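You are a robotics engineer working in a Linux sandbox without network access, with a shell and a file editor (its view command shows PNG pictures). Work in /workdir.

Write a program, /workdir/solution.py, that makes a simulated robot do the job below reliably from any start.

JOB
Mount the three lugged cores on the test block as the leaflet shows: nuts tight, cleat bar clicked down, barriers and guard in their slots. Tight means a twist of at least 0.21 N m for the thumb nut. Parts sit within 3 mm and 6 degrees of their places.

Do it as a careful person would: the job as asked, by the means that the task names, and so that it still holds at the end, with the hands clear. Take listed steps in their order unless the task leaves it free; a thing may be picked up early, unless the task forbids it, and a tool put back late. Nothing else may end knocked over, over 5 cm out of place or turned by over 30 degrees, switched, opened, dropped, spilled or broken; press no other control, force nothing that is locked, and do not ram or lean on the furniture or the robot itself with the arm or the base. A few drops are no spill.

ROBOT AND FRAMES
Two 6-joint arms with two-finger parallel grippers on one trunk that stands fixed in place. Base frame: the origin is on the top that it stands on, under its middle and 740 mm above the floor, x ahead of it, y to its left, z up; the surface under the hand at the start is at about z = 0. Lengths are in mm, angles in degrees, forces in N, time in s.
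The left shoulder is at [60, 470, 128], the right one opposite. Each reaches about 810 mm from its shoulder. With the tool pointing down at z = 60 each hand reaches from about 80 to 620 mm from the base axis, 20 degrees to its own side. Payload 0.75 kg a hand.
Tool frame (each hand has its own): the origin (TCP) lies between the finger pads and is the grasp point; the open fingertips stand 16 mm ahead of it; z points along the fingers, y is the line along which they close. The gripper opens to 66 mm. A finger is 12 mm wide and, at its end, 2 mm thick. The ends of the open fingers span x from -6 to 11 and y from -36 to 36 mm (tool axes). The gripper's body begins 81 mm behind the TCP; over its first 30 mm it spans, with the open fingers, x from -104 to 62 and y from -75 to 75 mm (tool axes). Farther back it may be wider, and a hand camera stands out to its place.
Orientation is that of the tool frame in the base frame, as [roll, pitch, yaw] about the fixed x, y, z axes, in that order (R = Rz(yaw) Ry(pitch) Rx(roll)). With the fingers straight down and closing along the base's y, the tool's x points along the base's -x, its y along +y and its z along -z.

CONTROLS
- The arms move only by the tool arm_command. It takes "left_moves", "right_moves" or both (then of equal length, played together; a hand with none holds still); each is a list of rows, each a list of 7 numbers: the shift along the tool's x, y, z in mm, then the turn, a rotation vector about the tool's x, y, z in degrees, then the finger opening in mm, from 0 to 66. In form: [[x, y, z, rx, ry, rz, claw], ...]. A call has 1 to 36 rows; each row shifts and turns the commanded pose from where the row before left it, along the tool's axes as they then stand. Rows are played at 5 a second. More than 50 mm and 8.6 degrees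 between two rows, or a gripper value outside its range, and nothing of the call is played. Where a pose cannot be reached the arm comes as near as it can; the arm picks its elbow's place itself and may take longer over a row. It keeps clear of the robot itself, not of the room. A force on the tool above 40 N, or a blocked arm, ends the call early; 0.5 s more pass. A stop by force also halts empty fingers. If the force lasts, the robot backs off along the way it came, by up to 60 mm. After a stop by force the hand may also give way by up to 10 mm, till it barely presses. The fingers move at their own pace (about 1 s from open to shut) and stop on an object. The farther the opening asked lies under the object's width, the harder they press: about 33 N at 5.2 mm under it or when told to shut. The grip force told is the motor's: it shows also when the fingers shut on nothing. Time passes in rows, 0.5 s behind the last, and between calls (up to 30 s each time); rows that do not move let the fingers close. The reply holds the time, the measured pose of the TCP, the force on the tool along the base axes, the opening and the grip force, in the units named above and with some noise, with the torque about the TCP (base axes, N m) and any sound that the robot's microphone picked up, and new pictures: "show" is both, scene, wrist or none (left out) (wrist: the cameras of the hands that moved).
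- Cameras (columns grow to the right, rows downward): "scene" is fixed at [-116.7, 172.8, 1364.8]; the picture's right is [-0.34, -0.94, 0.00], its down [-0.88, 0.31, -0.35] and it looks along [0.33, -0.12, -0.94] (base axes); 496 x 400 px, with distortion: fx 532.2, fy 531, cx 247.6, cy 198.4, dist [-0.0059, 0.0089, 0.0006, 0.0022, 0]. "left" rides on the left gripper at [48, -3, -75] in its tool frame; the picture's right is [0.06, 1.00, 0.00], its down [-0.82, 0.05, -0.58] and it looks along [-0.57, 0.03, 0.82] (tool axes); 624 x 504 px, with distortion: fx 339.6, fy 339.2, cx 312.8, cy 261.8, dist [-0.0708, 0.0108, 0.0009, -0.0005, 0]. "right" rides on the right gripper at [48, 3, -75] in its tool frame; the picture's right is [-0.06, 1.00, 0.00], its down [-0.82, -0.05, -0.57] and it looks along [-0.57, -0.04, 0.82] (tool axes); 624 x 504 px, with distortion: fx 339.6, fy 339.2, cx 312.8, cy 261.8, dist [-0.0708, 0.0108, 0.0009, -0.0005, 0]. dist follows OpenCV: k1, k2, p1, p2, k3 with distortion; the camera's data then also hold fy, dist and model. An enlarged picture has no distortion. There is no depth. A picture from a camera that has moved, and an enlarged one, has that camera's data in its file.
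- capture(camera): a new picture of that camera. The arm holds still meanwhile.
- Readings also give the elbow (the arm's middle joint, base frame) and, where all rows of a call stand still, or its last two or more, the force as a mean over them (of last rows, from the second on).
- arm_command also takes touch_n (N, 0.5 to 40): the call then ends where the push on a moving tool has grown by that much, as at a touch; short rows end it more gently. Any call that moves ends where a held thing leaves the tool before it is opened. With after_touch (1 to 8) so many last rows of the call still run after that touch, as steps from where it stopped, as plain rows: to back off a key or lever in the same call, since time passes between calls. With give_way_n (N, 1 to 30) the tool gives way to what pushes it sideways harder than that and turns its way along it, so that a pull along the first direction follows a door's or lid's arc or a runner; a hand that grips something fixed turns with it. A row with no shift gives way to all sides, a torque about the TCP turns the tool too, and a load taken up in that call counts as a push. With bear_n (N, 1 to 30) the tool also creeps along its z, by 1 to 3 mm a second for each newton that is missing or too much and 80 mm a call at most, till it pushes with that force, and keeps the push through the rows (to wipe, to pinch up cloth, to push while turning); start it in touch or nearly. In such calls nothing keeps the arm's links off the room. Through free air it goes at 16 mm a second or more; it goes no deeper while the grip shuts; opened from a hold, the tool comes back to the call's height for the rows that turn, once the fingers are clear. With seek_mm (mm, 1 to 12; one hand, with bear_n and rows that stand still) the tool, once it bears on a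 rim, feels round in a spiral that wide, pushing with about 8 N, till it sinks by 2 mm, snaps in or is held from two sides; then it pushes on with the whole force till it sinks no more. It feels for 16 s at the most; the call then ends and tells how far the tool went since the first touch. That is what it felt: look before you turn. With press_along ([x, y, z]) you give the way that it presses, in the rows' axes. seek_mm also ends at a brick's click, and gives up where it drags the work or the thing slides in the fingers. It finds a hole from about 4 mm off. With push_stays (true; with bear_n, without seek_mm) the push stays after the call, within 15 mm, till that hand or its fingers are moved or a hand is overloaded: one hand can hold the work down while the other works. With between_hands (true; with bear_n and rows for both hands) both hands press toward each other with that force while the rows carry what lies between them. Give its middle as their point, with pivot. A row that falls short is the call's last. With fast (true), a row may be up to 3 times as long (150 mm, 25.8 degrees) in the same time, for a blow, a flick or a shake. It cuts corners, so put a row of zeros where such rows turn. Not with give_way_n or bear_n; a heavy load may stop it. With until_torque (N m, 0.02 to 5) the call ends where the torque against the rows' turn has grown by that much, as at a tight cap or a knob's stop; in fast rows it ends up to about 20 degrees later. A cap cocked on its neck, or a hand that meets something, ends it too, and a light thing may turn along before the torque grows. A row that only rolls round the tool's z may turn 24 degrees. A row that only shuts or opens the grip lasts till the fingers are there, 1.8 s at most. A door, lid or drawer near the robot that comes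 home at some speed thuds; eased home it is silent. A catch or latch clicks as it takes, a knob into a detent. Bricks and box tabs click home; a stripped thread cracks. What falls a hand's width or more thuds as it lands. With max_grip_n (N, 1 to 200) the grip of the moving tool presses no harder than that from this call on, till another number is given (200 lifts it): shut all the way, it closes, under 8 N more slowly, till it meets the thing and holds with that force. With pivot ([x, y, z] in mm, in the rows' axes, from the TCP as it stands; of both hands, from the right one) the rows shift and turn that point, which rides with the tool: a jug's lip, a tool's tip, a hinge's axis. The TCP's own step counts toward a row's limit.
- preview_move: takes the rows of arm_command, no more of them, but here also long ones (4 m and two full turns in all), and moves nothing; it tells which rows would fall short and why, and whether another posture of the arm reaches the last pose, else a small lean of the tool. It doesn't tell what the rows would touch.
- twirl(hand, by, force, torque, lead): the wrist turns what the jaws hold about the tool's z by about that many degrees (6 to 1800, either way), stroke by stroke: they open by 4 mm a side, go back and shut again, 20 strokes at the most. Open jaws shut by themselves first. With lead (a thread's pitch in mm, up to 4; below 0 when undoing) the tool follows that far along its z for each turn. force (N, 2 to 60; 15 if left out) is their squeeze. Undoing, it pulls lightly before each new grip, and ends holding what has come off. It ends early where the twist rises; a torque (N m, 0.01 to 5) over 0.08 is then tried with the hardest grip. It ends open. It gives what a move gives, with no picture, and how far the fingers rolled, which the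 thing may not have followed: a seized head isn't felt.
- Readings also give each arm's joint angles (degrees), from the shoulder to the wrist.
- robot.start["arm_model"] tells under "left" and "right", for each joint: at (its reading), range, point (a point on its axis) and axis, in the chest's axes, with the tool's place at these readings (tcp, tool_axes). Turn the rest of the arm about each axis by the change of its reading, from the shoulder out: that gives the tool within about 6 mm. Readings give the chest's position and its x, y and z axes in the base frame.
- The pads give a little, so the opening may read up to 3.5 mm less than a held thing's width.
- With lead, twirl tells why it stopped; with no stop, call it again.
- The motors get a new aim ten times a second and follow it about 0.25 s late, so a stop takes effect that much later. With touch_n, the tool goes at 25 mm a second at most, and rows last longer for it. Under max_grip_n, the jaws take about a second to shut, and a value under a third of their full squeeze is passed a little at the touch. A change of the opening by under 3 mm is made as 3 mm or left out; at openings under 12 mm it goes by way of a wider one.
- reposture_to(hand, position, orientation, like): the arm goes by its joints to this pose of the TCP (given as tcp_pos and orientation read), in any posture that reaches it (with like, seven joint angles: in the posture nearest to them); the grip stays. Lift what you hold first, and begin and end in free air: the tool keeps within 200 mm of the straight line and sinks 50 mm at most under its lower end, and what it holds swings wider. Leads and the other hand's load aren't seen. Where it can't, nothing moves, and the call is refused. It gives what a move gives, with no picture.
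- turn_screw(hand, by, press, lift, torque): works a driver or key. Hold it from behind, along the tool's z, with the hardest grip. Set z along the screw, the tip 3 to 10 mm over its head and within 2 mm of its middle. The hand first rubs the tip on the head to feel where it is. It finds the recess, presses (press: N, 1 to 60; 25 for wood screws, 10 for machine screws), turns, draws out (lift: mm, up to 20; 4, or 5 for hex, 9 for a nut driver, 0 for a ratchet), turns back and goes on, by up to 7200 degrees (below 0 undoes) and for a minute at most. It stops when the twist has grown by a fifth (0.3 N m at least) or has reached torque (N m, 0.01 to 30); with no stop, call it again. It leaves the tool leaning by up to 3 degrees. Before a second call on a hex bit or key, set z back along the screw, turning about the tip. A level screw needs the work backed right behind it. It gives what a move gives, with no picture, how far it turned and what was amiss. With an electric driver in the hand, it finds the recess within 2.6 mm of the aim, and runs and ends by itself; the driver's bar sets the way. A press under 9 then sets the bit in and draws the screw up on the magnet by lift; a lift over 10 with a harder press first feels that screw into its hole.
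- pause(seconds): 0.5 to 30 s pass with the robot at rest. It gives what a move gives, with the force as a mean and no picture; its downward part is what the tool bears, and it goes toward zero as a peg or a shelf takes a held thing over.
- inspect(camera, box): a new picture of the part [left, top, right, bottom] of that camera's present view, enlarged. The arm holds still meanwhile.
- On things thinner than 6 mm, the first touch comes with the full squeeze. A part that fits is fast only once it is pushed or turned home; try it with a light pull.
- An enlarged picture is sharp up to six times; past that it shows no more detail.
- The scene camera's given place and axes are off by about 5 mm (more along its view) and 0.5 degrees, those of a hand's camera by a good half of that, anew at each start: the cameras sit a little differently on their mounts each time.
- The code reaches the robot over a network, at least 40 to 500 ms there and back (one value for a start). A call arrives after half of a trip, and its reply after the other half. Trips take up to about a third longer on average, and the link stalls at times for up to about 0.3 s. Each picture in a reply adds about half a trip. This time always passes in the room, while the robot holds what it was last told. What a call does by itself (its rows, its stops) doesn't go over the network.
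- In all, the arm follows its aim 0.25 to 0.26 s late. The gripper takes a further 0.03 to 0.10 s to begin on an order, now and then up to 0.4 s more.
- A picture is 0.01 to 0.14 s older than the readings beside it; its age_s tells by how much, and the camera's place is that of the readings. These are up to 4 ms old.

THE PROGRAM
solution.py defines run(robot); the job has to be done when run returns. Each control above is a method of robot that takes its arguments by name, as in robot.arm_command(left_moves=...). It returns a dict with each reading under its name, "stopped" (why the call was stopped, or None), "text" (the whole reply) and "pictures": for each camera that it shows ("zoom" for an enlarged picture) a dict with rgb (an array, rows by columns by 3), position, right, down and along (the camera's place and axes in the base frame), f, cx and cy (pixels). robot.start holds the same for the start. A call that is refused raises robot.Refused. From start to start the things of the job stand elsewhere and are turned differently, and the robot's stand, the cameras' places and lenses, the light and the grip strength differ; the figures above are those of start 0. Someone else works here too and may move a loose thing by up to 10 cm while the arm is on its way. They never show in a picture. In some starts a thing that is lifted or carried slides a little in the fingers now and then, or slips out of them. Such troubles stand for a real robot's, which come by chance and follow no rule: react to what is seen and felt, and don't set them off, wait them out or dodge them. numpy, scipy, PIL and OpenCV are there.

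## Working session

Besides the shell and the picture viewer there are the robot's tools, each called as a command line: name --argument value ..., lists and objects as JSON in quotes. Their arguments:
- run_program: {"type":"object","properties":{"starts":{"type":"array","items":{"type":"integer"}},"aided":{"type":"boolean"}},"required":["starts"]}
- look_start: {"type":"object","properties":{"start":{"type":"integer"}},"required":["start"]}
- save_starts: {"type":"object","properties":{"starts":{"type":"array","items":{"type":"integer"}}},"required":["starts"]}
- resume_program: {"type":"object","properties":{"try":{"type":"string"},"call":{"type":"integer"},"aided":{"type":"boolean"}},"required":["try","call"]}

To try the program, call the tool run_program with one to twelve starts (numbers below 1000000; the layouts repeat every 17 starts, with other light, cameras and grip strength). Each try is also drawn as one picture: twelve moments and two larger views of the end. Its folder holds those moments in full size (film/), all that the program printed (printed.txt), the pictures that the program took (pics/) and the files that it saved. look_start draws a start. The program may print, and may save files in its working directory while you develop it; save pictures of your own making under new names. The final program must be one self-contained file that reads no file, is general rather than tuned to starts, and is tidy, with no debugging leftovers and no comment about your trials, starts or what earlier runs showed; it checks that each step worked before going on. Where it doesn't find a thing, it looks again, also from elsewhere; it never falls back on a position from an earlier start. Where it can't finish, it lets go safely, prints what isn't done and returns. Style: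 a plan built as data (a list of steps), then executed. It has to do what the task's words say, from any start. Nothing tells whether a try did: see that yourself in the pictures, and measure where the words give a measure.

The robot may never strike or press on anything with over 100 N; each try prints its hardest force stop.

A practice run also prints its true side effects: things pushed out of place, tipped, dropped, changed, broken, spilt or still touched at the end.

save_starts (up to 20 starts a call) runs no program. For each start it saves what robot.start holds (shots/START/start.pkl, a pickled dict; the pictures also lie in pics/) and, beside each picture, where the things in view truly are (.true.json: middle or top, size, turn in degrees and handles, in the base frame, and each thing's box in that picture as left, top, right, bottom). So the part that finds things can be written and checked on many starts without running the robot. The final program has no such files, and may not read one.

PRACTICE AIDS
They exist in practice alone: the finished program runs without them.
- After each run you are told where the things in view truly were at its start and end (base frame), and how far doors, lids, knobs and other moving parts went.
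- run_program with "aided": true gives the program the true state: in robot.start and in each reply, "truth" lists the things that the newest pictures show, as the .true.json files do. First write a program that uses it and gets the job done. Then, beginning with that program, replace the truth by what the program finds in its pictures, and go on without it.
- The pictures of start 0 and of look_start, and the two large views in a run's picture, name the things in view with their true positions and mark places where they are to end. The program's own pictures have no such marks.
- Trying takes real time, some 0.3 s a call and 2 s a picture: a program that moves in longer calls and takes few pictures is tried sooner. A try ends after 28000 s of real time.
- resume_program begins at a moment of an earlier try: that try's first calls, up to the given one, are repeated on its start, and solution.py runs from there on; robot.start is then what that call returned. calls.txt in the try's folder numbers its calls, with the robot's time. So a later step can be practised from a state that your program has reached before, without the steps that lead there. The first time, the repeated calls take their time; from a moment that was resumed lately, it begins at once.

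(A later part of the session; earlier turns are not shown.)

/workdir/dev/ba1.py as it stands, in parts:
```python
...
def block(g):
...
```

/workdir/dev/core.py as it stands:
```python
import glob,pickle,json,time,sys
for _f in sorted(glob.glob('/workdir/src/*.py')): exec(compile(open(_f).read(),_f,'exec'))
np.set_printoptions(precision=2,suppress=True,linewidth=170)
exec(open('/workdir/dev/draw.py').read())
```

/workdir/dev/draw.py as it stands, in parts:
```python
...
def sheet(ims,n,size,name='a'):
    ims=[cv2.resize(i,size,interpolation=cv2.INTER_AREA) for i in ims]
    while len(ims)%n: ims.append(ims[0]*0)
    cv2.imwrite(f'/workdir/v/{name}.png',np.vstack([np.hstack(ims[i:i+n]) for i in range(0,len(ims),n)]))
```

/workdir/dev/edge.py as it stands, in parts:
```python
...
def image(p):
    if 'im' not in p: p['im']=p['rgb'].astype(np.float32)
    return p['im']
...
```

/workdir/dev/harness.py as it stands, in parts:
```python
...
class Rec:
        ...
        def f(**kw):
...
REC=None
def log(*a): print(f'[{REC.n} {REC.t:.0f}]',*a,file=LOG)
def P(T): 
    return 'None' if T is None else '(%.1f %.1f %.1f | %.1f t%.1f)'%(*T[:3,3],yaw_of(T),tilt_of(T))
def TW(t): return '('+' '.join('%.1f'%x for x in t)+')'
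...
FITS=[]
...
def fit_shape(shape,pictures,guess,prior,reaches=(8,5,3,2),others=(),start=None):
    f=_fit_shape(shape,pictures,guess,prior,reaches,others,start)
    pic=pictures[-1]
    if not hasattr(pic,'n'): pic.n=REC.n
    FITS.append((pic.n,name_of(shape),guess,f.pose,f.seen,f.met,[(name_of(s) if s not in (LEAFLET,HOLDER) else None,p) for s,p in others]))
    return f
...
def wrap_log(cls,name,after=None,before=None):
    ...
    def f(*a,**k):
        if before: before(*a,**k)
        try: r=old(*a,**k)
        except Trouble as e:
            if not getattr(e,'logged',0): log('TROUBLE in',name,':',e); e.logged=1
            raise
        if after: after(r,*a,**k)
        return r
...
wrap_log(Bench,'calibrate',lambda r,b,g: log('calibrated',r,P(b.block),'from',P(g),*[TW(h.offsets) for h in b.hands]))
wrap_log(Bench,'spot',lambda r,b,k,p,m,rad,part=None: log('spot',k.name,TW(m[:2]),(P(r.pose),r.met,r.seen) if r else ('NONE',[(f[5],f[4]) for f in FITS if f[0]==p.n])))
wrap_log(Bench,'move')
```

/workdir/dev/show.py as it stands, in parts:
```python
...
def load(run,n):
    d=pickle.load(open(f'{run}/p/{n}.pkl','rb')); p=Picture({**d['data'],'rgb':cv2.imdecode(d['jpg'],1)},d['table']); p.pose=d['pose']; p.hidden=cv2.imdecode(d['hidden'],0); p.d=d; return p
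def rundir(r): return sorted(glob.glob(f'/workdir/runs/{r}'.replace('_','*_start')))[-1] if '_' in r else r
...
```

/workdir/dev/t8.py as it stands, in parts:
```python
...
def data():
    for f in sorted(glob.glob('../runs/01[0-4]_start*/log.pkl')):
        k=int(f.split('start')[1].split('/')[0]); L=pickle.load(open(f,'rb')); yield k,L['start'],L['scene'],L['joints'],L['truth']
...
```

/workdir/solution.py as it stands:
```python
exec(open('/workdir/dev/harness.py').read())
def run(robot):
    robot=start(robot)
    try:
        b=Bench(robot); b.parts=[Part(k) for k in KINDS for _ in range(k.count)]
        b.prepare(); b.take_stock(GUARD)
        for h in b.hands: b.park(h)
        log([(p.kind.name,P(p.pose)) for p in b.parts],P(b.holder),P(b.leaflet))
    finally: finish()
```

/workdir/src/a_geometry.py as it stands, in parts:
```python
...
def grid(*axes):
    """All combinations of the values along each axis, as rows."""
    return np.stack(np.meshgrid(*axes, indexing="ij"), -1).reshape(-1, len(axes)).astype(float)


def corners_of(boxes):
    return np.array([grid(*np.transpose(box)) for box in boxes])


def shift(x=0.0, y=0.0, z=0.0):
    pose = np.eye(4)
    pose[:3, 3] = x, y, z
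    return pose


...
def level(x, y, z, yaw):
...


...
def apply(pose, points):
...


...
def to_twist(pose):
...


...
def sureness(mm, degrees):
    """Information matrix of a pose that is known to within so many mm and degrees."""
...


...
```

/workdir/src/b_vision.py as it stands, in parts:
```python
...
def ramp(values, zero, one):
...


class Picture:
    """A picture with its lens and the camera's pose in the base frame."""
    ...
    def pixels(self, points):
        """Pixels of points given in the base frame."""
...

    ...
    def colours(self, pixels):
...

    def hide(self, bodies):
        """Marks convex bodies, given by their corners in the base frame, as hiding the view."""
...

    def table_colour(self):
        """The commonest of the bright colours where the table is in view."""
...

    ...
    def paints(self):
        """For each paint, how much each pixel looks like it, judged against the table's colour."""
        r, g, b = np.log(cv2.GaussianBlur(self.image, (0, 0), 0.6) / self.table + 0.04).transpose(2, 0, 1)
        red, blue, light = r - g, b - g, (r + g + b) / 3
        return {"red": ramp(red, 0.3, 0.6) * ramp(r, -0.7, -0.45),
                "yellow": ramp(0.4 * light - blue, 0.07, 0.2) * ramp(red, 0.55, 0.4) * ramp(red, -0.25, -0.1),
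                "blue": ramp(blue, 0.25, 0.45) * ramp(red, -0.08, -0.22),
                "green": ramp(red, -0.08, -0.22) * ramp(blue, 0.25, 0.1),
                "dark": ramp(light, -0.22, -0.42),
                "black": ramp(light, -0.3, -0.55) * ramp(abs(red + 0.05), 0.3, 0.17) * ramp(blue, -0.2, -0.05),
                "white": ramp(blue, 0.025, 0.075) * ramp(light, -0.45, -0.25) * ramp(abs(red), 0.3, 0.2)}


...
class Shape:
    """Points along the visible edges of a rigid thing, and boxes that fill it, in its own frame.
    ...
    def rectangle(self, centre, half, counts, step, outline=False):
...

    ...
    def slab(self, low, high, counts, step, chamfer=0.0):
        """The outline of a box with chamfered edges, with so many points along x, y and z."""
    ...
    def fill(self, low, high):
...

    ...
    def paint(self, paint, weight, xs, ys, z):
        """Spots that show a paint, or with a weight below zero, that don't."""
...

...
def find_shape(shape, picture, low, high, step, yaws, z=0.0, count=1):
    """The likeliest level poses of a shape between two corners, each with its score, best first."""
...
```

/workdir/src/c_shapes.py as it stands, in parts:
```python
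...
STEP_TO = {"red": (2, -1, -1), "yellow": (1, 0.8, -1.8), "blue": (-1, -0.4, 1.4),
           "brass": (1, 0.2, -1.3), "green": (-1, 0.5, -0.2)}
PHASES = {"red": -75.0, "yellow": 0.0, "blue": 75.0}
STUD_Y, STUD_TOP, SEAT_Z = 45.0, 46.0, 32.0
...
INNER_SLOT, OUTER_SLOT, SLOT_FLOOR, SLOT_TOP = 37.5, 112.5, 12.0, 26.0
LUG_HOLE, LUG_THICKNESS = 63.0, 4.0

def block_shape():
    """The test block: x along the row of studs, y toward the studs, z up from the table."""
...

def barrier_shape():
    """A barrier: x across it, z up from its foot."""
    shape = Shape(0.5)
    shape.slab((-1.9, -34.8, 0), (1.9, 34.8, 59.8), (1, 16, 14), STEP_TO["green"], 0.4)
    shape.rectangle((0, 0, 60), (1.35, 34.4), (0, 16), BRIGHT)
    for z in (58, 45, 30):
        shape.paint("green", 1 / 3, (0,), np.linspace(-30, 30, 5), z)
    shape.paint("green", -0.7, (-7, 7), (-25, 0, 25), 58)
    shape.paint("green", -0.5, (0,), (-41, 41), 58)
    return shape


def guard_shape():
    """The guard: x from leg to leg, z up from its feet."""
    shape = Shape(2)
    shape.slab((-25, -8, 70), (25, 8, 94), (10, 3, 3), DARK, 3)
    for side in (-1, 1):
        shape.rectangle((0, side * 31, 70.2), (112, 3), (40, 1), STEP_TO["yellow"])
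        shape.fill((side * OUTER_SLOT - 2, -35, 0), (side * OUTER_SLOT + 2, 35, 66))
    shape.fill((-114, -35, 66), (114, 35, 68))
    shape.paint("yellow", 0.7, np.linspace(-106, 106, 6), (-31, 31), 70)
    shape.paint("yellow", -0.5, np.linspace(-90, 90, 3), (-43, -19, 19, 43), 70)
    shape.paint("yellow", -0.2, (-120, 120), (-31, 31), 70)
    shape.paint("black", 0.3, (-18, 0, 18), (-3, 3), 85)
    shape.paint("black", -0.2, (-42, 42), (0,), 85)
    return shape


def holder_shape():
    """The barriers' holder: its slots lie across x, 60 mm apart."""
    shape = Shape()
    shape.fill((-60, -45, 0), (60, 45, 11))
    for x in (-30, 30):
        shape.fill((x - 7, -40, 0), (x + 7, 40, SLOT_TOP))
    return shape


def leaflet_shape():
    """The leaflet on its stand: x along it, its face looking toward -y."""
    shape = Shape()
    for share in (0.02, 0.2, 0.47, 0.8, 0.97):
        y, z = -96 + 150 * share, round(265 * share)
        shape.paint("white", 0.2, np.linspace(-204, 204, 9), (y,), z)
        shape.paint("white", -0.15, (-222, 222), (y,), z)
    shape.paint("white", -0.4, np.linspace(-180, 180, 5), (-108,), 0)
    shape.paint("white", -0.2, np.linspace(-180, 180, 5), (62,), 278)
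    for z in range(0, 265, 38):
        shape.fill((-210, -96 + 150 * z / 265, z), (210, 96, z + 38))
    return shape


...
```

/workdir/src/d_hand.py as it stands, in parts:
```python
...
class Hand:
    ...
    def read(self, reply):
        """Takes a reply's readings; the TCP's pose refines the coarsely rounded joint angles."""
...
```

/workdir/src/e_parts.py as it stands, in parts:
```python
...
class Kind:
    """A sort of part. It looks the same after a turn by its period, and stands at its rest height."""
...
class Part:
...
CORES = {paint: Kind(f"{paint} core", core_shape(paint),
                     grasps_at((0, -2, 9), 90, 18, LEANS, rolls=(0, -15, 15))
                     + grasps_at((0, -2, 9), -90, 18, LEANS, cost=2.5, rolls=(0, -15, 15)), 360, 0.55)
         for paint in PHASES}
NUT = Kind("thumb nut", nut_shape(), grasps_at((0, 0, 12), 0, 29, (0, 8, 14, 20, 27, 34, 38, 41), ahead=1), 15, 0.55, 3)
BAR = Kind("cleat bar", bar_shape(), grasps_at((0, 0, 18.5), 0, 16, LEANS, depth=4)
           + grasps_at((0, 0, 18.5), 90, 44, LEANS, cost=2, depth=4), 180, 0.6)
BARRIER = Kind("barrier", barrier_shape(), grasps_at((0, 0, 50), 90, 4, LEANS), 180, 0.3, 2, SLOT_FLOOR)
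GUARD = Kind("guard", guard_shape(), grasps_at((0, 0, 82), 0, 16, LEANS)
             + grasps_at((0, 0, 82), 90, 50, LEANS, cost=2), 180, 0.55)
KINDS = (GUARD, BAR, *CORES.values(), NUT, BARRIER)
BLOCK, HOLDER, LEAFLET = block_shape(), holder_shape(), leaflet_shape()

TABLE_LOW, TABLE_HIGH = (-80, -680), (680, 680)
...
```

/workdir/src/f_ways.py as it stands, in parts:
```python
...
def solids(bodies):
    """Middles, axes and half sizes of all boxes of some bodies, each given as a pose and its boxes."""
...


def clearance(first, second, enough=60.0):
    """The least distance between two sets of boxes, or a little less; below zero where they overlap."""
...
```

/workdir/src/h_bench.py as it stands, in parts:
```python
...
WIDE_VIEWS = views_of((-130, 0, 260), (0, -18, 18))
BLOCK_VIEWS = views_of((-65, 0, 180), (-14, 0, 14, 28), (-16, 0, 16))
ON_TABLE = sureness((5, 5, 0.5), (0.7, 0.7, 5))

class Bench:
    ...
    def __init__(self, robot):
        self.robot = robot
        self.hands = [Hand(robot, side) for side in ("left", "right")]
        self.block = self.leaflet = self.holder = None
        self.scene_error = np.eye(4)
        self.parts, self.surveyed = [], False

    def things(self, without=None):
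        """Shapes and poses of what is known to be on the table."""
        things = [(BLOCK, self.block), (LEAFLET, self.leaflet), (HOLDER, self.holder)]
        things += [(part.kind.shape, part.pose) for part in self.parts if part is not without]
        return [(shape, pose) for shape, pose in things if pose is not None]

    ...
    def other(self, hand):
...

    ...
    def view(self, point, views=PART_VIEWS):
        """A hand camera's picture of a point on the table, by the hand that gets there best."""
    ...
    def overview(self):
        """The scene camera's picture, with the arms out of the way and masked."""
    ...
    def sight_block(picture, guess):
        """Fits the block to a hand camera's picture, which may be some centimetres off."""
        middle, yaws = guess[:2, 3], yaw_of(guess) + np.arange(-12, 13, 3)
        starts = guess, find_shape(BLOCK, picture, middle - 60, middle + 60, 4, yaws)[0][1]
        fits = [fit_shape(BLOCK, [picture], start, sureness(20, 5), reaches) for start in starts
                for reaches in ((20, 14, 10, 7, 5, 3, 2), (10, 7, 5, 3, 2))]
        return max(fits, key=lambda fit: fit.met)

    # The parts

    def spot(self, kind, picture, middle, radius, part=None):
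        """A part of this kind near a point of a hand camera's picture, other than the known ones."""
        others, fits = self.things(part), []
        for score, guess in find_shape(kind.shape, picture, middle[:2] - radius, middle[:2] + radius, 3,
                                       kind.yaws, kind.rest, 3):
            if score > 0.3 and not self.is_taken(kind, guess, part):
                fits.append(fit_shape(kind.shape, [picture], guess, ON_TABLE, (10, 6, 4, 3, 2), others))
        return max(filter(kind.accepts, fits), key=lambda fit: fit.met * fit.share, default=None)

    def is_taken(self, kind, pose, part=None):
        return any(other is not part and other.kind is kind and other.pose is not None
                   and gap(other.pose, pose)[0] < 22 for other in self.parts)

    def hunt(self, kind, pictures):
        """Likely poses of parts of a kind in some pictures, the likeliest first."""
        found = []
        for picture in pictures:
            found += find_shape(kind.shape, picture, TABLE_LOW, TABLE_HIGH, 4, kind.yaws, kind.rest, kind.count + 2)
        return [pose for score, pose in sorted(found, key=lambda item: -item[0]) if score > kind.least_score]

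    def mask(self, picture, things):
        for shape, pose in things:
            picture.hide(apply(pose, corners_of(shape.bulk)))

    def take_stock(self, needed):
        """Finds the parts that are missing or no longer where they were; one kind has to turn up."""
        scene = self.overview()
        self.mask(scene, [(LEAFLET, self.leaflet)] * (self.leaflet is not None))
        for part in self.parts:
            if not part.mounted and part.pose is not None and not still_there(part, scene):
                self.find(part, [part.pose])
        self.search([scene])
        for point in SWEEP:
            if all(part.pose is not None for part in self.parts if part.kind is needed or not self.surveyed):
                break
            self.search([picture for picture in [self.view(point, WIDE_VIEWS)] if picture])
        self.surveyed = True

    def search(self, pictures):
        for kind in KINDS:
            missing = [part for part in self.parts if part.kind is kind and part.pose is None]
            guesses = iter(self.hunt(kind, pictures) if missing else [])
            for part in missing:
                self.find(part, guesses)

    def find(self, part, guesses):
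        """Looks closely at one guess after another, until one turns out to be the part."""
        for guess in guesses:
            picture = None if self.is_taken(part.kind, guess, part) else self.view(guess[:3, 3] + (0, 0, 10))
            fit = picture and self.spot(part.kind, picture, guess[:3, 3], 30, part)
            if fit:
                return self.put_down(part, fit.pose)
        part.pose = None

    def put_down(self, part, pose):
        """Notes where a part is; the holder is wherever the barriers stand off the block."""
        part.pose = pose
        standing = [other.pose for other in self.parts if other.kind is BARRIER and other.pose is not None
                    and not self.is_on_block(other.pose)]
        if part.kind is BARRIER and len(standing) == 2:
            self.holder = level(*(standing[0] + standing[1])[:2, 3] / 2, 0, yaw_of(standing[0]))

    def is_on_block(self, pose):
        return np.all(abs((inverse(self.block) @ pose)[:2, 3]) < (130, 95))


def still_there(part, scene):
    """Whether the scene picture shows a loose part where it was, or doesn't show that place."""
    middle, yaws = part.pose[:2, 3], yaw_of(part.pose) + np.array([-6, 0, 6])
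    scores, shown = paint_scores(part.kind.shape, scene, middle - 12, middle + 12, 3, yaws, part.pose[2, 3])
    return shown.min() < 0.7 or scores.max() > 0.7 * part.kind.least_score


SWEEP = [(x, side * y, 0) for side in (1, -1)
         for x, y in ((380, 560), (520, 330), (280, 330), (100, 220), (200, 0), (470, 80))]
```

View /workdir/v/a.png

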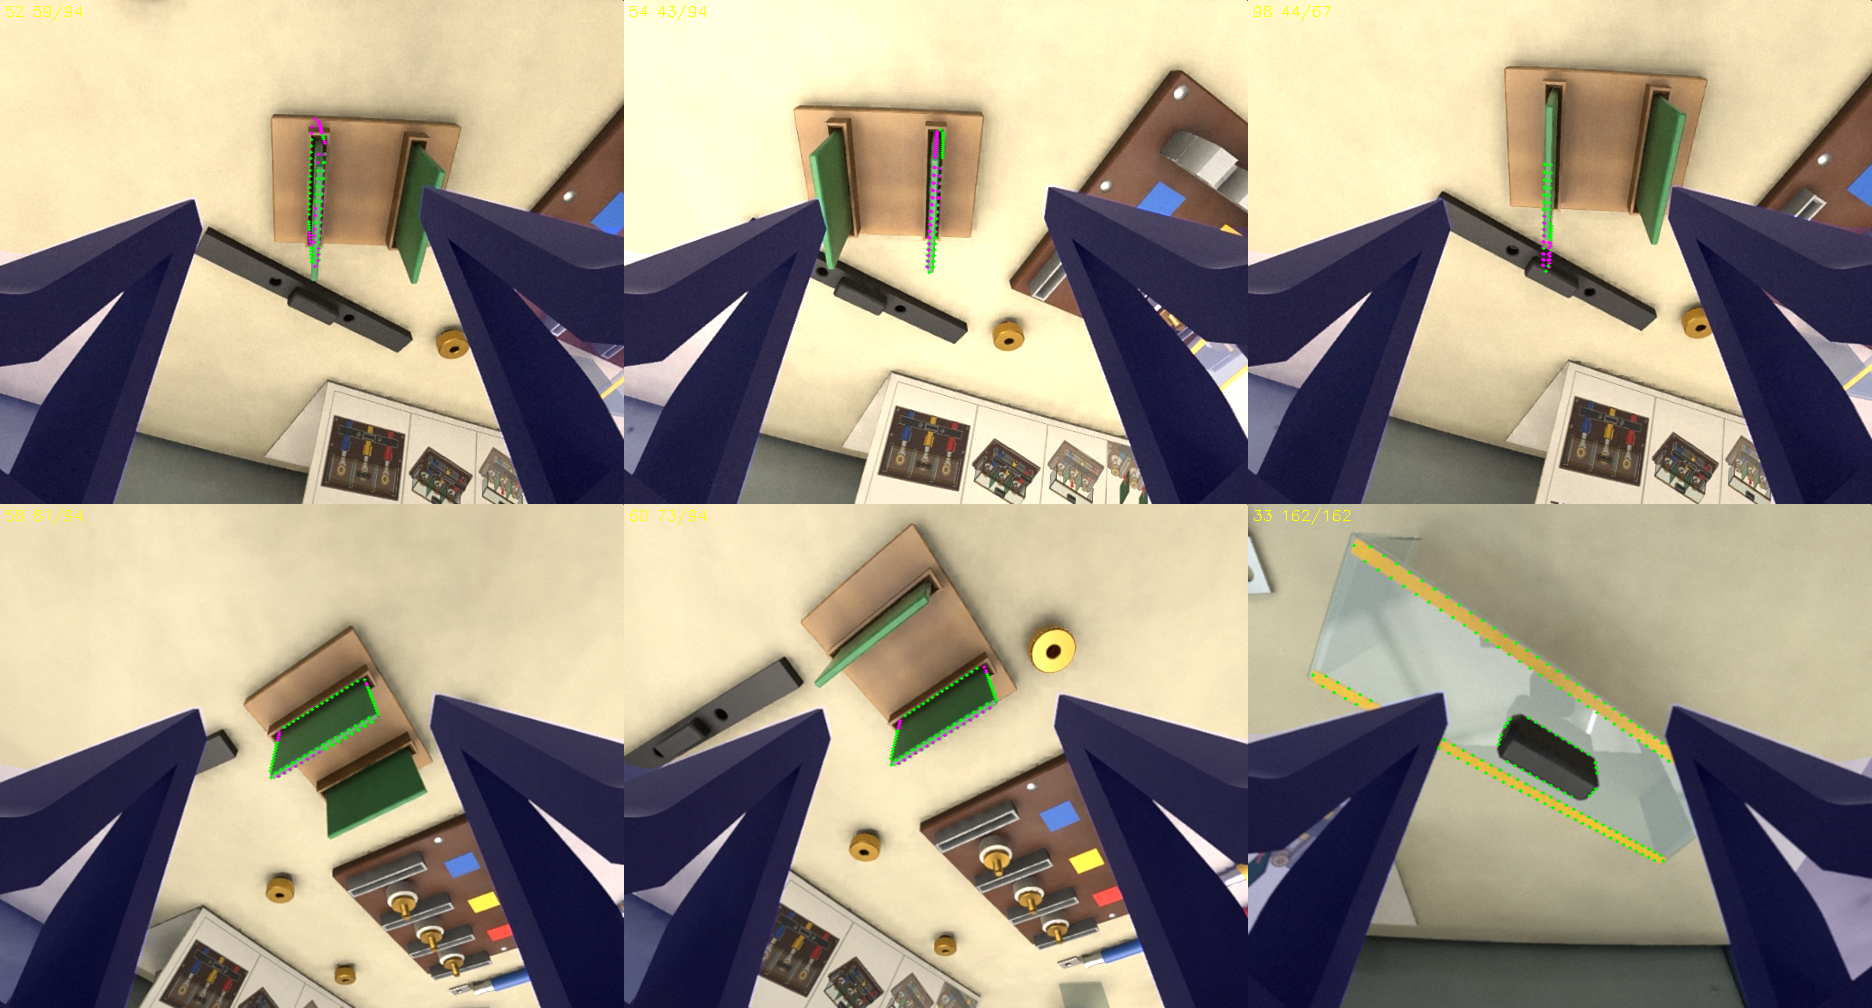

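```bash
cd /workdir; python3 - <<'E'
p='/workdir/src/c_shapes.py'; s=open(p).read()
s=s.replace('"green": (-1, 0.5, -0.2)}','"green": (-1, 1, 0)}')
a=s.index('def barrier_shape'); b=s.index('def guard_shape')
s=s[:a]+'''def barrier_shape():
    """A barrier: x across it, z up from its foot, which a slot may hide."""
    shape = Shape(0.5)
    shape.slab((-1.9, -34.8, 0), (1.9, 34.8, 59.8), (1, 16, 14), STEP_TO["green"], 0.4)
    shape.table = shape.table[shape.table[:, 2] > 1]
    shape.rectangle((0, 0, 60), (1.35, 34.4), (0, 8), BRIGHT)
    for z in (58, 45, 30):
        shape.paint("green", 1 / 3, (0,), np.linspace(-30, 30, 5), z)
    return shape


'''+s[b:]
a=s.index('def holder_shape'); b=s.index('def leaflet_shape')
s=s[:a]+'''def holder_shape():
    """The barriers' holder: its slots lie across x."""
    shape = Shape(1)
    shape.slab((-60, -45, 0), (60, 45, 12), (24, 18, 0), STEP_TO["wood"], 0.5)
    for x in (-HOLDER_SLOT, HOLDER_SLOT):
        shape.rectangle((x, 0, SLOT_TOP), (4.1, 37.15), (2, 10), DARK)
        shape.fill((x - 6, -39, 0), (x + 6, 39, SLOT_TOP - 1))
    shape.paint("wood", 1, (-52, -8, 8, 52), (-37, -12, 12, 37), 12)
    shape.paint("wood", -0.6, (-69, 69), (-30, 0, 30), 12)
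    shape.paint("wood", -0.6, (-45, 0, 45), (-54, 54), 12)
    return shape


'''+s[b:]
s=s.replace('"green": (-1, 1, 0)}','"green": (-1, 1, 0), "wood": (0.4, -1, -0.6)}').replace("LUG_HOLE, LUG_THICKNESS = 63.0, 4.0","LUG_HOLE, LUG_THICKNESS, HOLDER_SLOT = 63.0, 4.0, 30.0")
open(p,'w').write(s)
E
cd dev; cat > t12.py <<'E'
from show import *
from t8 import data,R
def lc(p,pts):
    c=p.colours(p.pixels(pts)[None])[0]; r,g,b=np.log(c/p.table+.04).T; return np.percentile(np.c_[r-g,b-g,(r+g+b)/3],[25,50,75],axis=0).T.ravel()
pts=grid((-50,-8,0,8,50),(-35,-12,12,35),[12])
for run,n,T in (('014_0',52,level(380.5,-256,0,-66)),('014_0',54,level(380.5,-256,0,-66)),('014_1',58,level(276,-213,0,-88)),('014_1',60,level(276,-213,0,-88))):
    p=load(rundir(run),n); f=fit_shape(HOLDER,[p],T,sureness((5,5,2),(.7,.7,5)),(10,6,4,3,2)); print(lc(p,apply(f.pose,pts)),f.met,f.seen,to_twist(f.pose))
ims=[]
for k,S,sc,J,truth in data():
    p=Picture(sc); p.table=p.table_colour(); t=[t for t in truth if 'holder' in t['name']][0]; T=level(*t['centre'][:2],0,t['yaw'])
    u=np.round(p.pixels(T[:3,3])).astype(int); ims.append(np.pad(p.image[:,:,::-1],((50,50),(50,50),(0,0)))[u[1]:u[1]+100,u[0]:u[0]+100].astype(np.uint8))
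    print(k,lc(p,apply(T,pts)))
sheet([cv2.resize(i,(300,300),interpolation=cv2.INTER_CUBIC) for i in ims],4,(300,300))
E
python3 t12.py
```

```text
[ 0.13  0.15  0.16 -0.14 -0.12 -0.1  -0.51 -0.41 -0.38] 86 117 [ 380.62 -256.37    0.67    0.11    0.76  -65.6 ]
[ 0.13  0.14  0.15 -0.13 -0.12 -0.09 -0.32 -0.28 -0.21] 93 121 [ 379.87 -256.64    0.26   -0.76   -0.48  -65.73]
[-0.46  0.13  0.15 -0.31 -0.12 -0.11 -1.07 -0.47 -0.41] 84 132 [ 275.93 -214.02   -0.61    0.96   -0.1   -88.13]
[ 0.12  0.13  0.13 -0.1  -0.08 -0.07 -0.47 -0.38 -0.32] 111 132 [ 276.32 -214.42   -0.19    1.63    0.36  -88.02]
0 [-0.07  0.12  0.17 -0.15 -0.14 -0.12 -0.59 -0.52 -0.47]
10 [ 0.    0.08  0.15 -0.35 -0.23 -0.17 -1.27 -1.09 -0.82]
3 [ 0.08  0.15  0.16 -0.09 -0.08 -0.05 -0.34 -0.32 -0.21]
9 [ 0.09  0.13  0.14 -0.11 -0.07 -0.05 -0.62 -0.42 -0.34]Traceback (most recent call last):
  File "/workdir/dev/t12.py", line 10, in <module>
    p=Picture(sc); p.table=p.table_colour(); t=[t for t in truth if 'holder' in t['name']][0]; T=level(*t['centre'][:2],0,t['yaw'])
                                               ~~~~~~~~~~~~~~~~~~~~~~~~~~~~~~~~~~~~~~~~~~~^^^
IndexError: list index out of range
```

View /workdir/v/a.png

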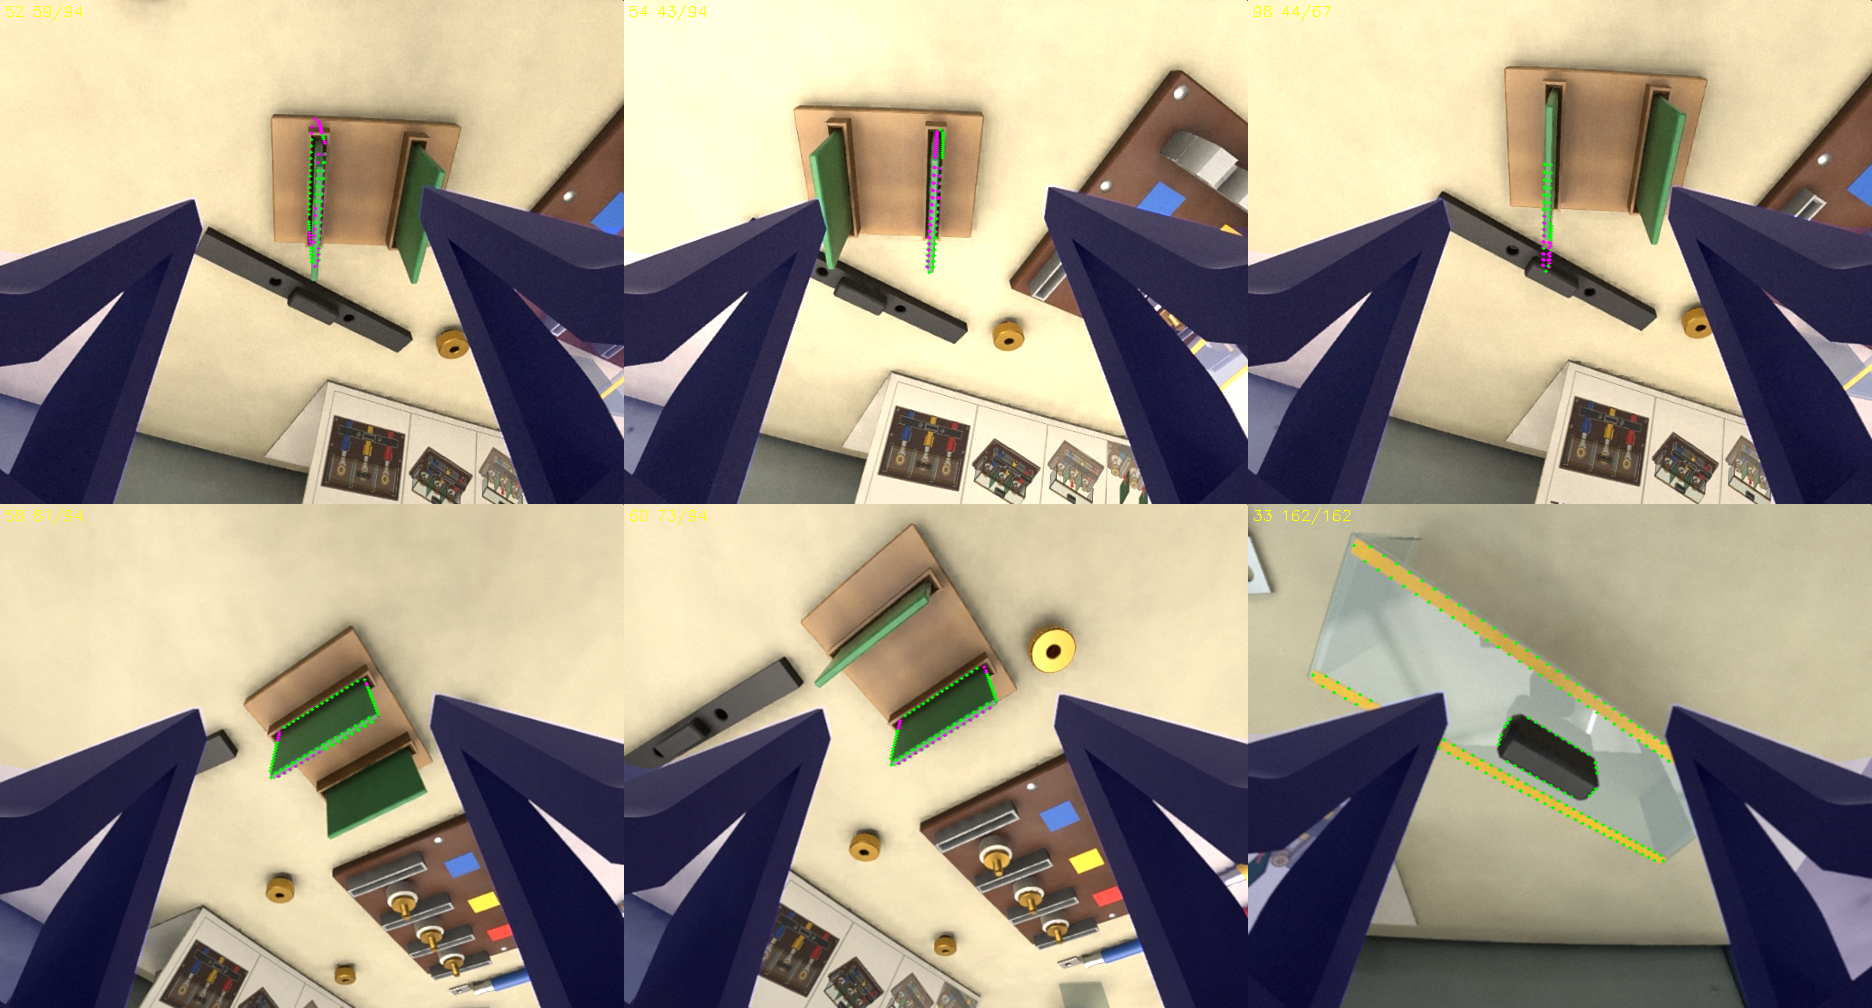

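```bash
cd /workdir; python3 - <<'E'
def sub(p,*pairs):
    p='/workdir/'+p; s=open(p).read()
    for a,b in zip(pairs[::2],pairs[1::2]):
        assert s.count(a)==1,(s.count(a),a); s=s.replace(a,b)
    open(p,'w').write(s)
open('/workdir/dev/sub.py','w').write('''def sub(p,*pairs):
    p='/workdir/'+p; s=open(p).read()
    for a,b in zip(pairs[::2],pairs[1::2]):
        assert s.count(a)==1,(s.count(a),a); s=s.replace(a,b)
    open(p,'w').write(s)
def cut(p,a,b,new):
    p='/workdir/'+p; s=open(p).read(); assert s.count(a)==1,(s.count(a),a); i=s.index(a); j=s.index(b,i+1) if b else len(s)
    open(p,'w').write(s[:i]+new+s[j:])
''')
exec(open('/workdir/dev/sub.py').read())
sub('src/b_vision.py','''        return {"red"''','''        green = ramp(red, -0.08, -0.22) * ramp(blue, 0.25, 0.1)
        wood = ramp(red, 0.03, 0.09) * ramp(red, 0.36, 0.26) * ramp(blue, -0.45, -0.3) * ramp(light, -0.05, -0.15)
        return {"red"''','''"green": ramp(red, -0.08, -0.22) * ramp(blue, 0.25, 0.1),''','''"green": green, "wood": wood, "wood or green": np.minimum(wood + green, 1),''')
sub('src/c_shapes.py','''    shape.paint("wood", 1, (-52, -8, 8, 52), (-37, -12, 12, 37), 12)
''','''    shape.paint("wood or green", 0.9, (-52, -8, 8, 52), (-37, -12, 12, 37), 12)
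    shape.paint("green", 0.2, (-HOLDER_SLOT, HOLDER_SLOT), (-28, -10, 10, 28), 66)
''')
sub('src/e_parts.py','KINDS = (GUARD, BAR, *CORES.values(), NUT, BARRIER)\nBLOCK, HOLDER, LEAFLET = block_shape(), holder_shape(), leaflet_shape()',
'HOLDER = Kind("holder", holder_shape(), [], 180, 0.4)\nKINDS = (GUARD, HOLDER, BARRIER, BAR, *CORES.values(), NUT)\nBLOCK, LEAFLET = block_shape(), leaflet_shape()')
sub('src/h_bench.py','self.block = self.leaflet = self.holder = None','self.block = self.leaflet = None',
'self.parts, self.surveyed = [], False','self.parts = [Part(kind) for kind in KINDS for _ in range(kind.count)]\n        self.surveyed = False',
', (LEAFLET, self.leaflet), (HOLDER, self.holder)]',', (LEAFLET, self.leaflet)]','sureness((5, 5, 0.5), (0.7, 0.7, 5))','sureness((5, 5, 1.2), (0.7, 0.7, 5))')
cut('src/h_bench.py','    # The parts\n','def still_there','''    # The parts

    def slots(self):
        """The poses that a barrier has in the slots of the holder and of the block."""
        stands = [(part.pose, (-HOLDER_SLOT, HOLDER_SLOT), 0) for part in self.parts if part.kind is HOLDER]
        stands.append((self.block, (-INNER_SLOT, INNER_SLOT, -OUTER_SLOT, OUTER_SLOT), STUD_Y))
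        return [pose @ shift(x, y, SLOT_FLOOR) for pose, xs, y in stands if pose is not None for x in xs]

    def is_taken(self, pose, part):
        """Whether another part of the same kind is known to be there."""
        return any(other is not part and other.kind is part.kind and other.pose is not None
                   and gap(other.pose, pose)[0] < 22 for other in self.parts)

    def spot(self, part, picture, guess, radius=30):
        """The part's pose in a hand camera's picture, or None if it isn't near the guess."""
        kind, middle, starts = part.kind, guess[:2, 3], [guess]
        if kind is not BARRIER:
            found = find_shape(kind.shape, picture, middle - radius, middle + radius, 3, kind.yaws, count=2)
            starts = [pose for score, pose in found if score > 0.3]
        fits = [fit_shape(kind.shape, [picture], start, ON_TABLE, (10, 6, 4, 3, 2), self.things(part))
                for start in starts if not self.is_taken(start, part)]
        best = max(filter(kind.accepts, fits), key=lambda fit: fit.met * fit.share, default=None)
        return best and best.pose

    def find(self, part, guesses):
        """Looks closely at one guess after another, until one turns out to be the part."""
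        for guess in guesses:
            picture = None if self.is_taken(guess, part) else self.view(guess[:3, 3] + (0, 0, 10))
            pose = picture and self.spot(part, picture, guess)
            if pose is not None:
                part.pose = pose
                return
        part.pose = None

    def search(self, picture):
        """Follows up what looks like the missing parts in a wide picture, clear of all else first."""
        picture.hide_things([(LEAFLET, self.leaflet)] if self.leaflet is not None else [])
        for kind in KINDS:
            missing = [part for part in self.parts if part.kind is kind and part.pose is None]
            if missing:
                guesses = iter(self.slots() if kind is BARRIER else self.hunt(kind, picture))
                for part in missing:
                    self.find(part, guesses)

    def hunt(self, kind, picture):
        """Likely poses of a kind of part; those that lie on other known things come last."""
        found = find_shape(kind.shape, picture, TABLE_LOW, TABLE_HIGH, 4, kind.yaws, count=4 * kind.count + 2)
        others = solids([(pose, shape.bulk) for shape, pose in self.things() if shape is not LEAFLET])
        ranked = [(score - 0.3 * (clearance(solids([(pose, kind.shape.boxes)]), others) < -2), pose)
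                  for score, pose in found if score > kind.least_score]
        return [pose for _, pose in sorted(ranked, key=lambda item: -item[0])]

    def take_stock(self, needed):
        """Finds the parts that are missing or no longer where they were."""
        scene = self.overview()
        for part in self.parts:
            if not part.mounted and part.pose is not None and not still_there(part, scene):
                self.find(part, [part.pose])
        self.search(scene)
        for point in SWEEP:
            if all(part.pose is not None for part in self.parts if part.kind is needed or not self.surveyed):
                break
            picture = self.view(point, WIDE_VIEWS)
            if picture:
                self.search(picture)
        self.surveyed = True


''')
sub('src/h_bench.py',"        picture.hide_things([(LEAFLET, self.leaflet)] if self.leaflet is not None else [])\n","        if self.leaflet is not None:\n            picture.hide(apply(self.leaflet, corners_of(LEAFLET.bulk)))\n")
sub('dev/harness.py',"wrap_log(Bench,'spot',lambda r,b,k,p,m,rad,part=None: log('spot',k.name,TW(m[:2]),(P(r.pose),r.met,r.seen) if r else ('NONE',[(f[5],f[4]) for f in FITS if f[0]==p.n])))",
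"""wrap_log(Bench,'spot',lambda r,b,part,p,g,radius=30: log('spot',part.kind.name,P(g),'->',P(r),[(f[5],f[4]) for f in FITS if f[0]==p.n and f[1]==part.kind.name]))
def _sv(p,b):
    p.n=REC.n; pickle.dump((p.image.astype(np.uint8),{k:v for k,v in p.__dict__.items() if k!='image'},b.block,b.leaflet,REC.truth),open(f'p/s{p.n}.pkl','wb'))
wrap_log(Bench,'overview',_sv)""","not in (LEAFLET,HOLDER)","is not LEAFLET")
sub('solution.py',"; b.parts=[Part(k) for k in KINDS for _ in range(k.count)]","",",P(b.holder)","")
E
```

```text
(no output)
```

run_program --starts '[10,3,5,6]'

```text
start 10: the program ran to its end; ended at 208 s after 67 calls; force stops 0; side effects: none; picture: runs/015_start10/film.png
truly, at the start (base frame, mm): lugged core middle [252.0, 126.0, 9.0], turned -53.0 degrees; lugged core middle [116.0, 271.0, 9.0], turned 40.0 degrees; lugged core middle [251.0, 280.0, 9.0], turned -5.0 degrees; phase barrier middle [276.0, -302.0, 42.0], turned -85.0 degrees; phase barrier middle [281.0, -361.0, 42.0], turned -85.0 degrees; terminal guard middle [408.0, 197.0, 47.0], turned -108.0 degrees; thumb nut middle [78.0, -46.0, 9.0], turned 147.0 degrees; thumb nut middle [34.0, -331.0, 9.0], turned -93.0 degrees; thumb nut middle [10.0, -115.0, 9.0], turned 70.0 degrees; cleat bar middle [386.0, -501.0, 12.0], turned 134.0 degrees; leaflet middle [518.0, -183.0, 133.0], turned -83.0 degrees; slotted plywood holder middle [278.0, -331.0, 13.0], turned -85.0 degrees
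truly, at the end (base frame, mm): lugged core middle [252.0, 126.0, 9.0], turned -53.0 degrees; lugged core middle [116.0, 271.0, 9.0], turned 40.0 degrees; lugged core middle [251.0, 280.0, 9.0], turned -5.0 degrees; phase barrier middle [276.0, -302.0, 42.0], turned -85.0 degrees; phase barrier middle [281.0, -361.0, 42.0], turned -85.0 degrees; terminal guard middle [408.0, 197.0, 47.0], turned -108.0 degrees; thumb nut middle [78.0, -46.0, 9.0], turned 147.0 degrees; thumb nut middle [34.0, -331.0, 9.0], turned -93.0 degrees; thumb nut middle [10.0, -115.0, 9.0], turned 70.0 degrees; cleat bar middle [386.0, -501.0, 12.0], turned 134.0 degrees; slotted plywood holder middle [278.0, -331.0, 13.0], turned -85.0 degrees; leaflet middle [518.0, -183.0, 133.0], turned -83.0 degrees

start 3: the program ran to its end; ended at 182 s after 57 calls; force stops 0; side effects: none; picture: runs/015_start3/film.png
truly, at the start (base frame, mm): lugged core middle [388.0, -152.0, 9.0], turned -145.0 degrees; lugged core middle [235.0, -220.0, 9.0], turned 60.0 degrees; lugged core middle [226.0, -390.0, 9.0], turned -2.0 degrees; phase barrier middle [66.0, 258.0, 42.0], turned 87.0 degrees; phase barrier middle [70.0, 318.0, 42.0], turned 87.0 degrees; terminal guard middle [15.0, -216.0, 47.0], turned 92.0 degrees; thumb nut middle [320.0, -25.0, 9.0], turned -76.0 degrees; thumb nut middle [27.0, 117.0, 9.0], turned -46.0 degrees; thumb nut middle [354.0, 378.0, 9.0], turned -34.0 degrees; cleat bar middle [420.0, 206.0, 12.0], turned -91.0 degrees; slotted plywood holder middle [68.0, 288.0, 13.0], turned 87.0 degrees
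truly, at the end (base frame, mm): lugged core middle [388.0, -152.0, 9.0], turned -145.0 degrees; lugged core middle [235.0, -220.0, 9.0], turned 60.0 degrees; lugged core middle [226.0, -390.0, 9.0], turned -2.0 degrees; phase barrier middle [66.0, 258.0, 42.0], turned 87.0 degrees; phase barrier middle [70.0, 318.0, 42.0], turned 87.0 degrees; terminal guard middle [15.0, -216.0, 47.0], turned 92.0 degrees; thumb nut middle [320.0, -25.0, 9.0], turned -76.0 degrees; thumb nut middle [27.0, 117.0, 9.0], turned -46.0 degrees; thumb nut middle [354.0, 378.0, 9.0], turned -34.0 degrees; cleat bar middle [420.0, 206.0, 12.0], turned -91.0 degrees; slotted plywood holder middle [68.0, 288.0, 13.0], turned 87.0 degrees

start 5: the program ran to its end; ended at 177 s after 60 calls; force stops 0; side effects: none; picture: runs/015_start5/film.png
truly, at the start (base frame, mm): lugged core middle [308.0, 343.0, 9.0], turned 93.0 degrees; lugged core middle [245.0, 414.0, 9.0], turned -87.0 degrees; lugged core middle [206.0, 521.0, 9.0], turned -28.0 degrees; phase barrier middle [258.0, -72.0, 42.0], turned -77.0 degrees; phase barrier middle [271.0, -130.0, 42.0], turned -77.0 degrees; terminal guard middle [465.0, 565.0, 47.0], turned -10.0 degrees; thumb nut middle [288.0, -206.0, 9.0], turned -70.0 degrees; thumb nut middle [106.0, -94.0, 9.0], turned 140.0 degrees; thumb nut middle [176.0, -145.0, 9.0], turned 93.0 degrees; cleat bar middle [449.0, 144.0, 12.0], turned 113.0 degrees; slotted plywood holder middle [264.0, -101.0, 13.0], turned -77.0 degrees; leaflet middle [634.0, 180.0, 133.0], turned -90.0 degrees
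truly, at the end (base frame, mm): lugged core middle [308.0, 343.0, 9.0], turned 93.0 degrees; lugged core middle [245.0, 414.0, 9.0], turned -87.0 degrees; lugged core middle [206.0, 521.0, 9.0], turned -28.0 degrees; phase barrier middle [258.0, -72.0, 42.0], turned -77.0 degrees; phase barrier middle [271.0, -130.0, 42.0], turned -77.0 degrees; terminal guard middle [465.0, 565.0, 47.0], turned -10.0 degrees; thumb nut middle [288.0, -206.0, 9.0], turned -70.0 degrees; thumb nut middle [106.0, -94.0, 9.0], turned 140.0 degrees; thumb nut middle [176.0, -145.0, 9.0], turned 93.0 degrees; cleat bar middle [449.0, 144.0, 12.0], turned 113.0 degrees

start 6: the program ran to its end; ended at 165 s after 58 calls; force stops 0; side effects: none; picture: runs/015_start6/film.png
truly, at the start (base frame, mm): lugged core middle [117.0, -71.0, 9.0], turned -160.0 degrees; lugged core middle [287.0, 130.0, 9.0], turned -113.0 degrees; lugged core middle [141.0, 217.0, 9.0], turned -141.0 degrees; phase barrier middle [393.0, -321.0, 42.0], turned -93.0 degrees; phase barrier middle [389.0, -380.0, 42.0], turned -93.0 degrees; terminal guard middle [485.0, 112.0, 47.0], turned 96.0 degrees; thumb nut middle [118.0, -270.0, 9.0], turned -132.0 degrees; thumb nut middle [244.0, -332.0, 9.0], turned -119.0 degrees; thumb nut middle [490.0, -160.0, 9.0], turned 18.0 degrees; cleat bar middle [336.0, -243.0, 12.0], turned 1.0 degrees; slotted plywood holder middle [391.0, -350.0, 13.0], turned -93.0 degrees; leaflet middle [662.0, -147.0, 133.0], turned -96.0 degrees
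truly, at the end (base frame, mm): lugged core middle [117.0, -71.0, 9.0], turned -160.0 degrees; lugged core middle [287.0, 130.0, 9.0], turned -113.0 degrees; lugged core middle [141.0, 217.0, 9.0], turned -141.0 degrees; phase barrier middle [393.0, -321.0, 42.0], turned -93.0 degrees; phase barrier middle [389.0, -380.0, 42.0], turned -93.0 degrees; terminal guard middle [485.0, 112.0, 47.0], turned 96.0 degrees; thumb nut middle [118.0, -270.0, 9.0], turned -132.0 degrees; thumb nut middle [244.0, -332.0, 9.0], turned -119.0 degrees; thumb nut middle [490.0, -160.0, 9.0], turned 18.0 degrees; cleat bar middle [336.0, -243.0, 12.0], turned 1.0 degrees; slotted plywood holder middle [391.0, -350.0, 13.0], turned -93.0 degrees
```

```bash
cd /workdir; for k in 10 3 5 6; do echo == $k; grep -v " cal " runs/015_start$k/log.txt | sed 's/([-0-9. |t]*) ->//' | cut -c1-130; done | head -c 7000
```

```text
== 10
[30 105] calibrated True (227.9 -99.5 0.0 | -89.8 t0.0) from (242.0 -118.0 0.0 | -89.0 t0.0) (0.0 -0.1 -0.0 0.3 -0.3 1.2) (-0.4 -0
[34 117] spot guard  (410.0 198.7 0.0 | 72.4 t0.3) [(145, 145), (122, 152)]
[37 126] spot holder  (281.3 -330.6 0.5 | 95.3 t0.8) [(99, 127), (58, 117)]
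[39 129] spot barrier  (284.1 -359.2 12.2 | 95.3 t0.6) [(49, 55)]
[41 132] spot barrier  (278.2 -300.2 12.8 | 95.3 t0.5) [(45, 55)]
[43 137] spot cleat bar  (389.6 -498.9 1.8 | 134.5 t0.7) [(178, 186), (104, 186)]
[46 145] spot red core  (247.4 216.8 -1.3 | 174.8 t0.1) [(73, 112), (42, 116)]
[48 150] spot yellow core  None [(0, 78)]
[50 152] spot yellow core  None []
[52 157] spot yellow core  None []
[54 162] spot yellow core  (254.7 126.4 -0.7 | -53.0 t0.2) [(91, 92), (46, 113)]
[56 166] spot blue core  (118.5 271.4 -1.0 | 39.6 t0.4) [(106, 118), (40, 118)]
[59 178] spot thumb nut  (36.8 -330.0 -0.9 | 5.2 t0.2) [(79, 90)]
[62 189] spot thumb nut  (13.5 -115.7 -0.4 | -6.6 t0.4) [(80, 90)]
[64 194] spot thumb nut  None [(23, 71)]
[66 200] spot thumb nut  (80.7 -45.5 -1.4 | 5.0 t0.1) [(77, 90)]
[67 208] [('guard', '(410.0 198.7 0.0 | 72.4 t0.3)'), ('holder', '(281.3 -330.6 0.5 | 95.3 t0.8)'), ('barrier', '(284.1 -359.2 12.
== 3
[29 99] calibrated True (170.1 -1.7 0.0 | 90.2 t0.0) from (190.0 -4.0 0.0 | 90.0 t0.0) (-0.0 0.2 -0.2 -0.2 1.3 -2.0) (1.7 0.6 -0.2
[33 114] spot guard  (11.7 -218.8 0.3 | 92.2 t0.2) [(140, 152), (10, 141)]
[36 127] spot holder  (64.2 286.4 -0.7 | 87.0 t0.5) [(82, 126), (13, 116)]
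[38 130] spot barrier  (62.0 256.0 11.4 | 87.1 t0.5) [(47, 55)]
[40 134] spot barrier  (65.1 315.8 11.2 | 86.7 t0.5) [(42, 55)]
[42 138] spot cleat bar  (415.7 204.7 -0.6 | 89.1 t0.5) [(184, 186), (117, 179)]
[45 146] spot red core  (224.0 -392.1 -1.1 | -1.8 t0.3) [(115, 116), (35, 110)]
[47 151] spot yellow core  (383.8 -152.6 -1.7 | -144.9 t0.7) [(108, 119), (42, 78)]
[49 155] spot blue core  (232.1 -221.0 -1.0 | 60.7 t0.2) [(114, 114), (27, 98)]
[51 160] spot thumb nut  (315.4 -26.3 -0.4 | 6.3 t0.2) [(76, 90)]
[54 171] spot thumb nut  (21.0 114.8 -1.0 | -6.8 t0.1) [(78, 90)]
[56 178] spot thumb nut  (350.9 376.2 -0.5 | -5.4 t0.1) [(84, 90)]
[57 182] [('guard', '(11.7 -218.8 0.3 | 92.2 t0.2)'), ('holder', '(64.2 286.4 -0.7 | 87.0 t0.5)'), ('barrier', '(62.0 256.0 11.4 |
== 5
[30 97] calibrated True (280.7 149.9 0.0 | -90.2 t0.0) from (276.0 154.0 0.0 | -90.0 t0.0) (-0.3 0.1 -0.2 0.6 -1.6 3.9) (-1.1 -0.1
[34 111] spot holder  (268.6 -101.2 -0.5 | 102.6 t0.5) [(85, 126), (32, 118)]
[36 113] spot barrier  (275.3 -129.6 10.9 | 102.5 t0.5) [(50, 55)]
[38 116] spot barrier  (262.6 -71.1 11.3 | 102.4 t0.5) [(46, 55)]
[41 127] spot cleat bar  (455.0 143.4 -0.2 | 112.5 t0.5) [(185, 186), (125, 186)]
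[43 134] spot red core  (213.9 521.2 -0.7 | -27.6 t0.4) [(116, 116), (43, 112)]
[45 139] spot yellow core  (314.0 342.6 -0.9 | 92.4 t0.2) [(106, 118), (12, 118)]
[47 143] spot blue core  (251.4 414.1 -0.6 | -86.8 t0.5) [(116, 116), (44, 112)]
[50 153] spot thumb nut  (108.9 -91.7 -1.0 | 4.7 t0.1) [(78, 90)]
[52 156] spot thumb nut  (179.6 -143.9 -0.6 | 6.1 t0.2) [(81, 90)]
[54 160] spot thumb nut  (292.0 -206.2 -0.5 | 5.3 t0.1) [(81, 90)]
[59 172] spot guard  (472.3 564.6 -0.1 | 169.7 t0.1) [(184, 184), (154, 181)]
[60 177] [('guard', '(472.3 564.6 -0.1 | 169.7 t0.1)'), ('holder', '(268.6 -101.2 -0.5 | 102.6 t0.5)'), ('barrier', '(275.3 -129.6
== 6
[30 95] calibrated True (326.2 -98.0 0.0 | -89.5 t0.0) from (322.0 -94.0 0.0 | -90.0 t0.0) (-1.3 0.3 -0.4 3.9 -0.2 -1.8) (0.9 0.2 
[34 107] spot guard  (486.4 113.7 0.4 | 96.2 t0.2) [(162, 162), (130, 170)]
[37 116] spot holder  (394.9 -348.6 -1.3 | 87.2 t0.6) [(96, 127), (43, 111)]
[39 118] spot barrier  (393.5 -378.0 10.3 | 87.1 t0.6) [(43, 55)]
[41 120] spot barrier  (396.4 -318.1 10.9 | 87.0 t0.6) [(40, 55)]
[43 123] spot cleat bar  (338.2 -241.4 -0.4 | 1.2 t0.4) [(113, 146), (45, 134)]
[46 133] spot red core  (142.2 219.1 -0.4 | -140.2 t0.4) [(116, 116), (40, 119)]
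[48 138] spot yellow core  (117.7 -69.7 -2.0 | -159.3 t0.5) [(112, 113), (13, 116)]
[50 142] spot blue core  (288.9 131.5 -0.2 | -112.2 t0.2) [(116, 116), (42, 91)]
[53 152] spot thumb nut  (121.0 -269.8 -0.5 | 5.3 t0.2) [(80, 90)]
[55 155] spot thumb nut  (247.4 -331.2 -0.5 | -5.9 t0.2) [(82, 90)]
[57 160] spot thumb nut  (491.7 -156.6 -0.3 | -4.5 t0.2) [(83, 90)]
[58 165] [('guard', '(486.4 113.7 0.4 | 96.2 t0.2)'), ('holder', '(394.9 -348.6 -1.3 | 87.2 t0.6)'), ('barrier', '(393.5 -378.0 10
```

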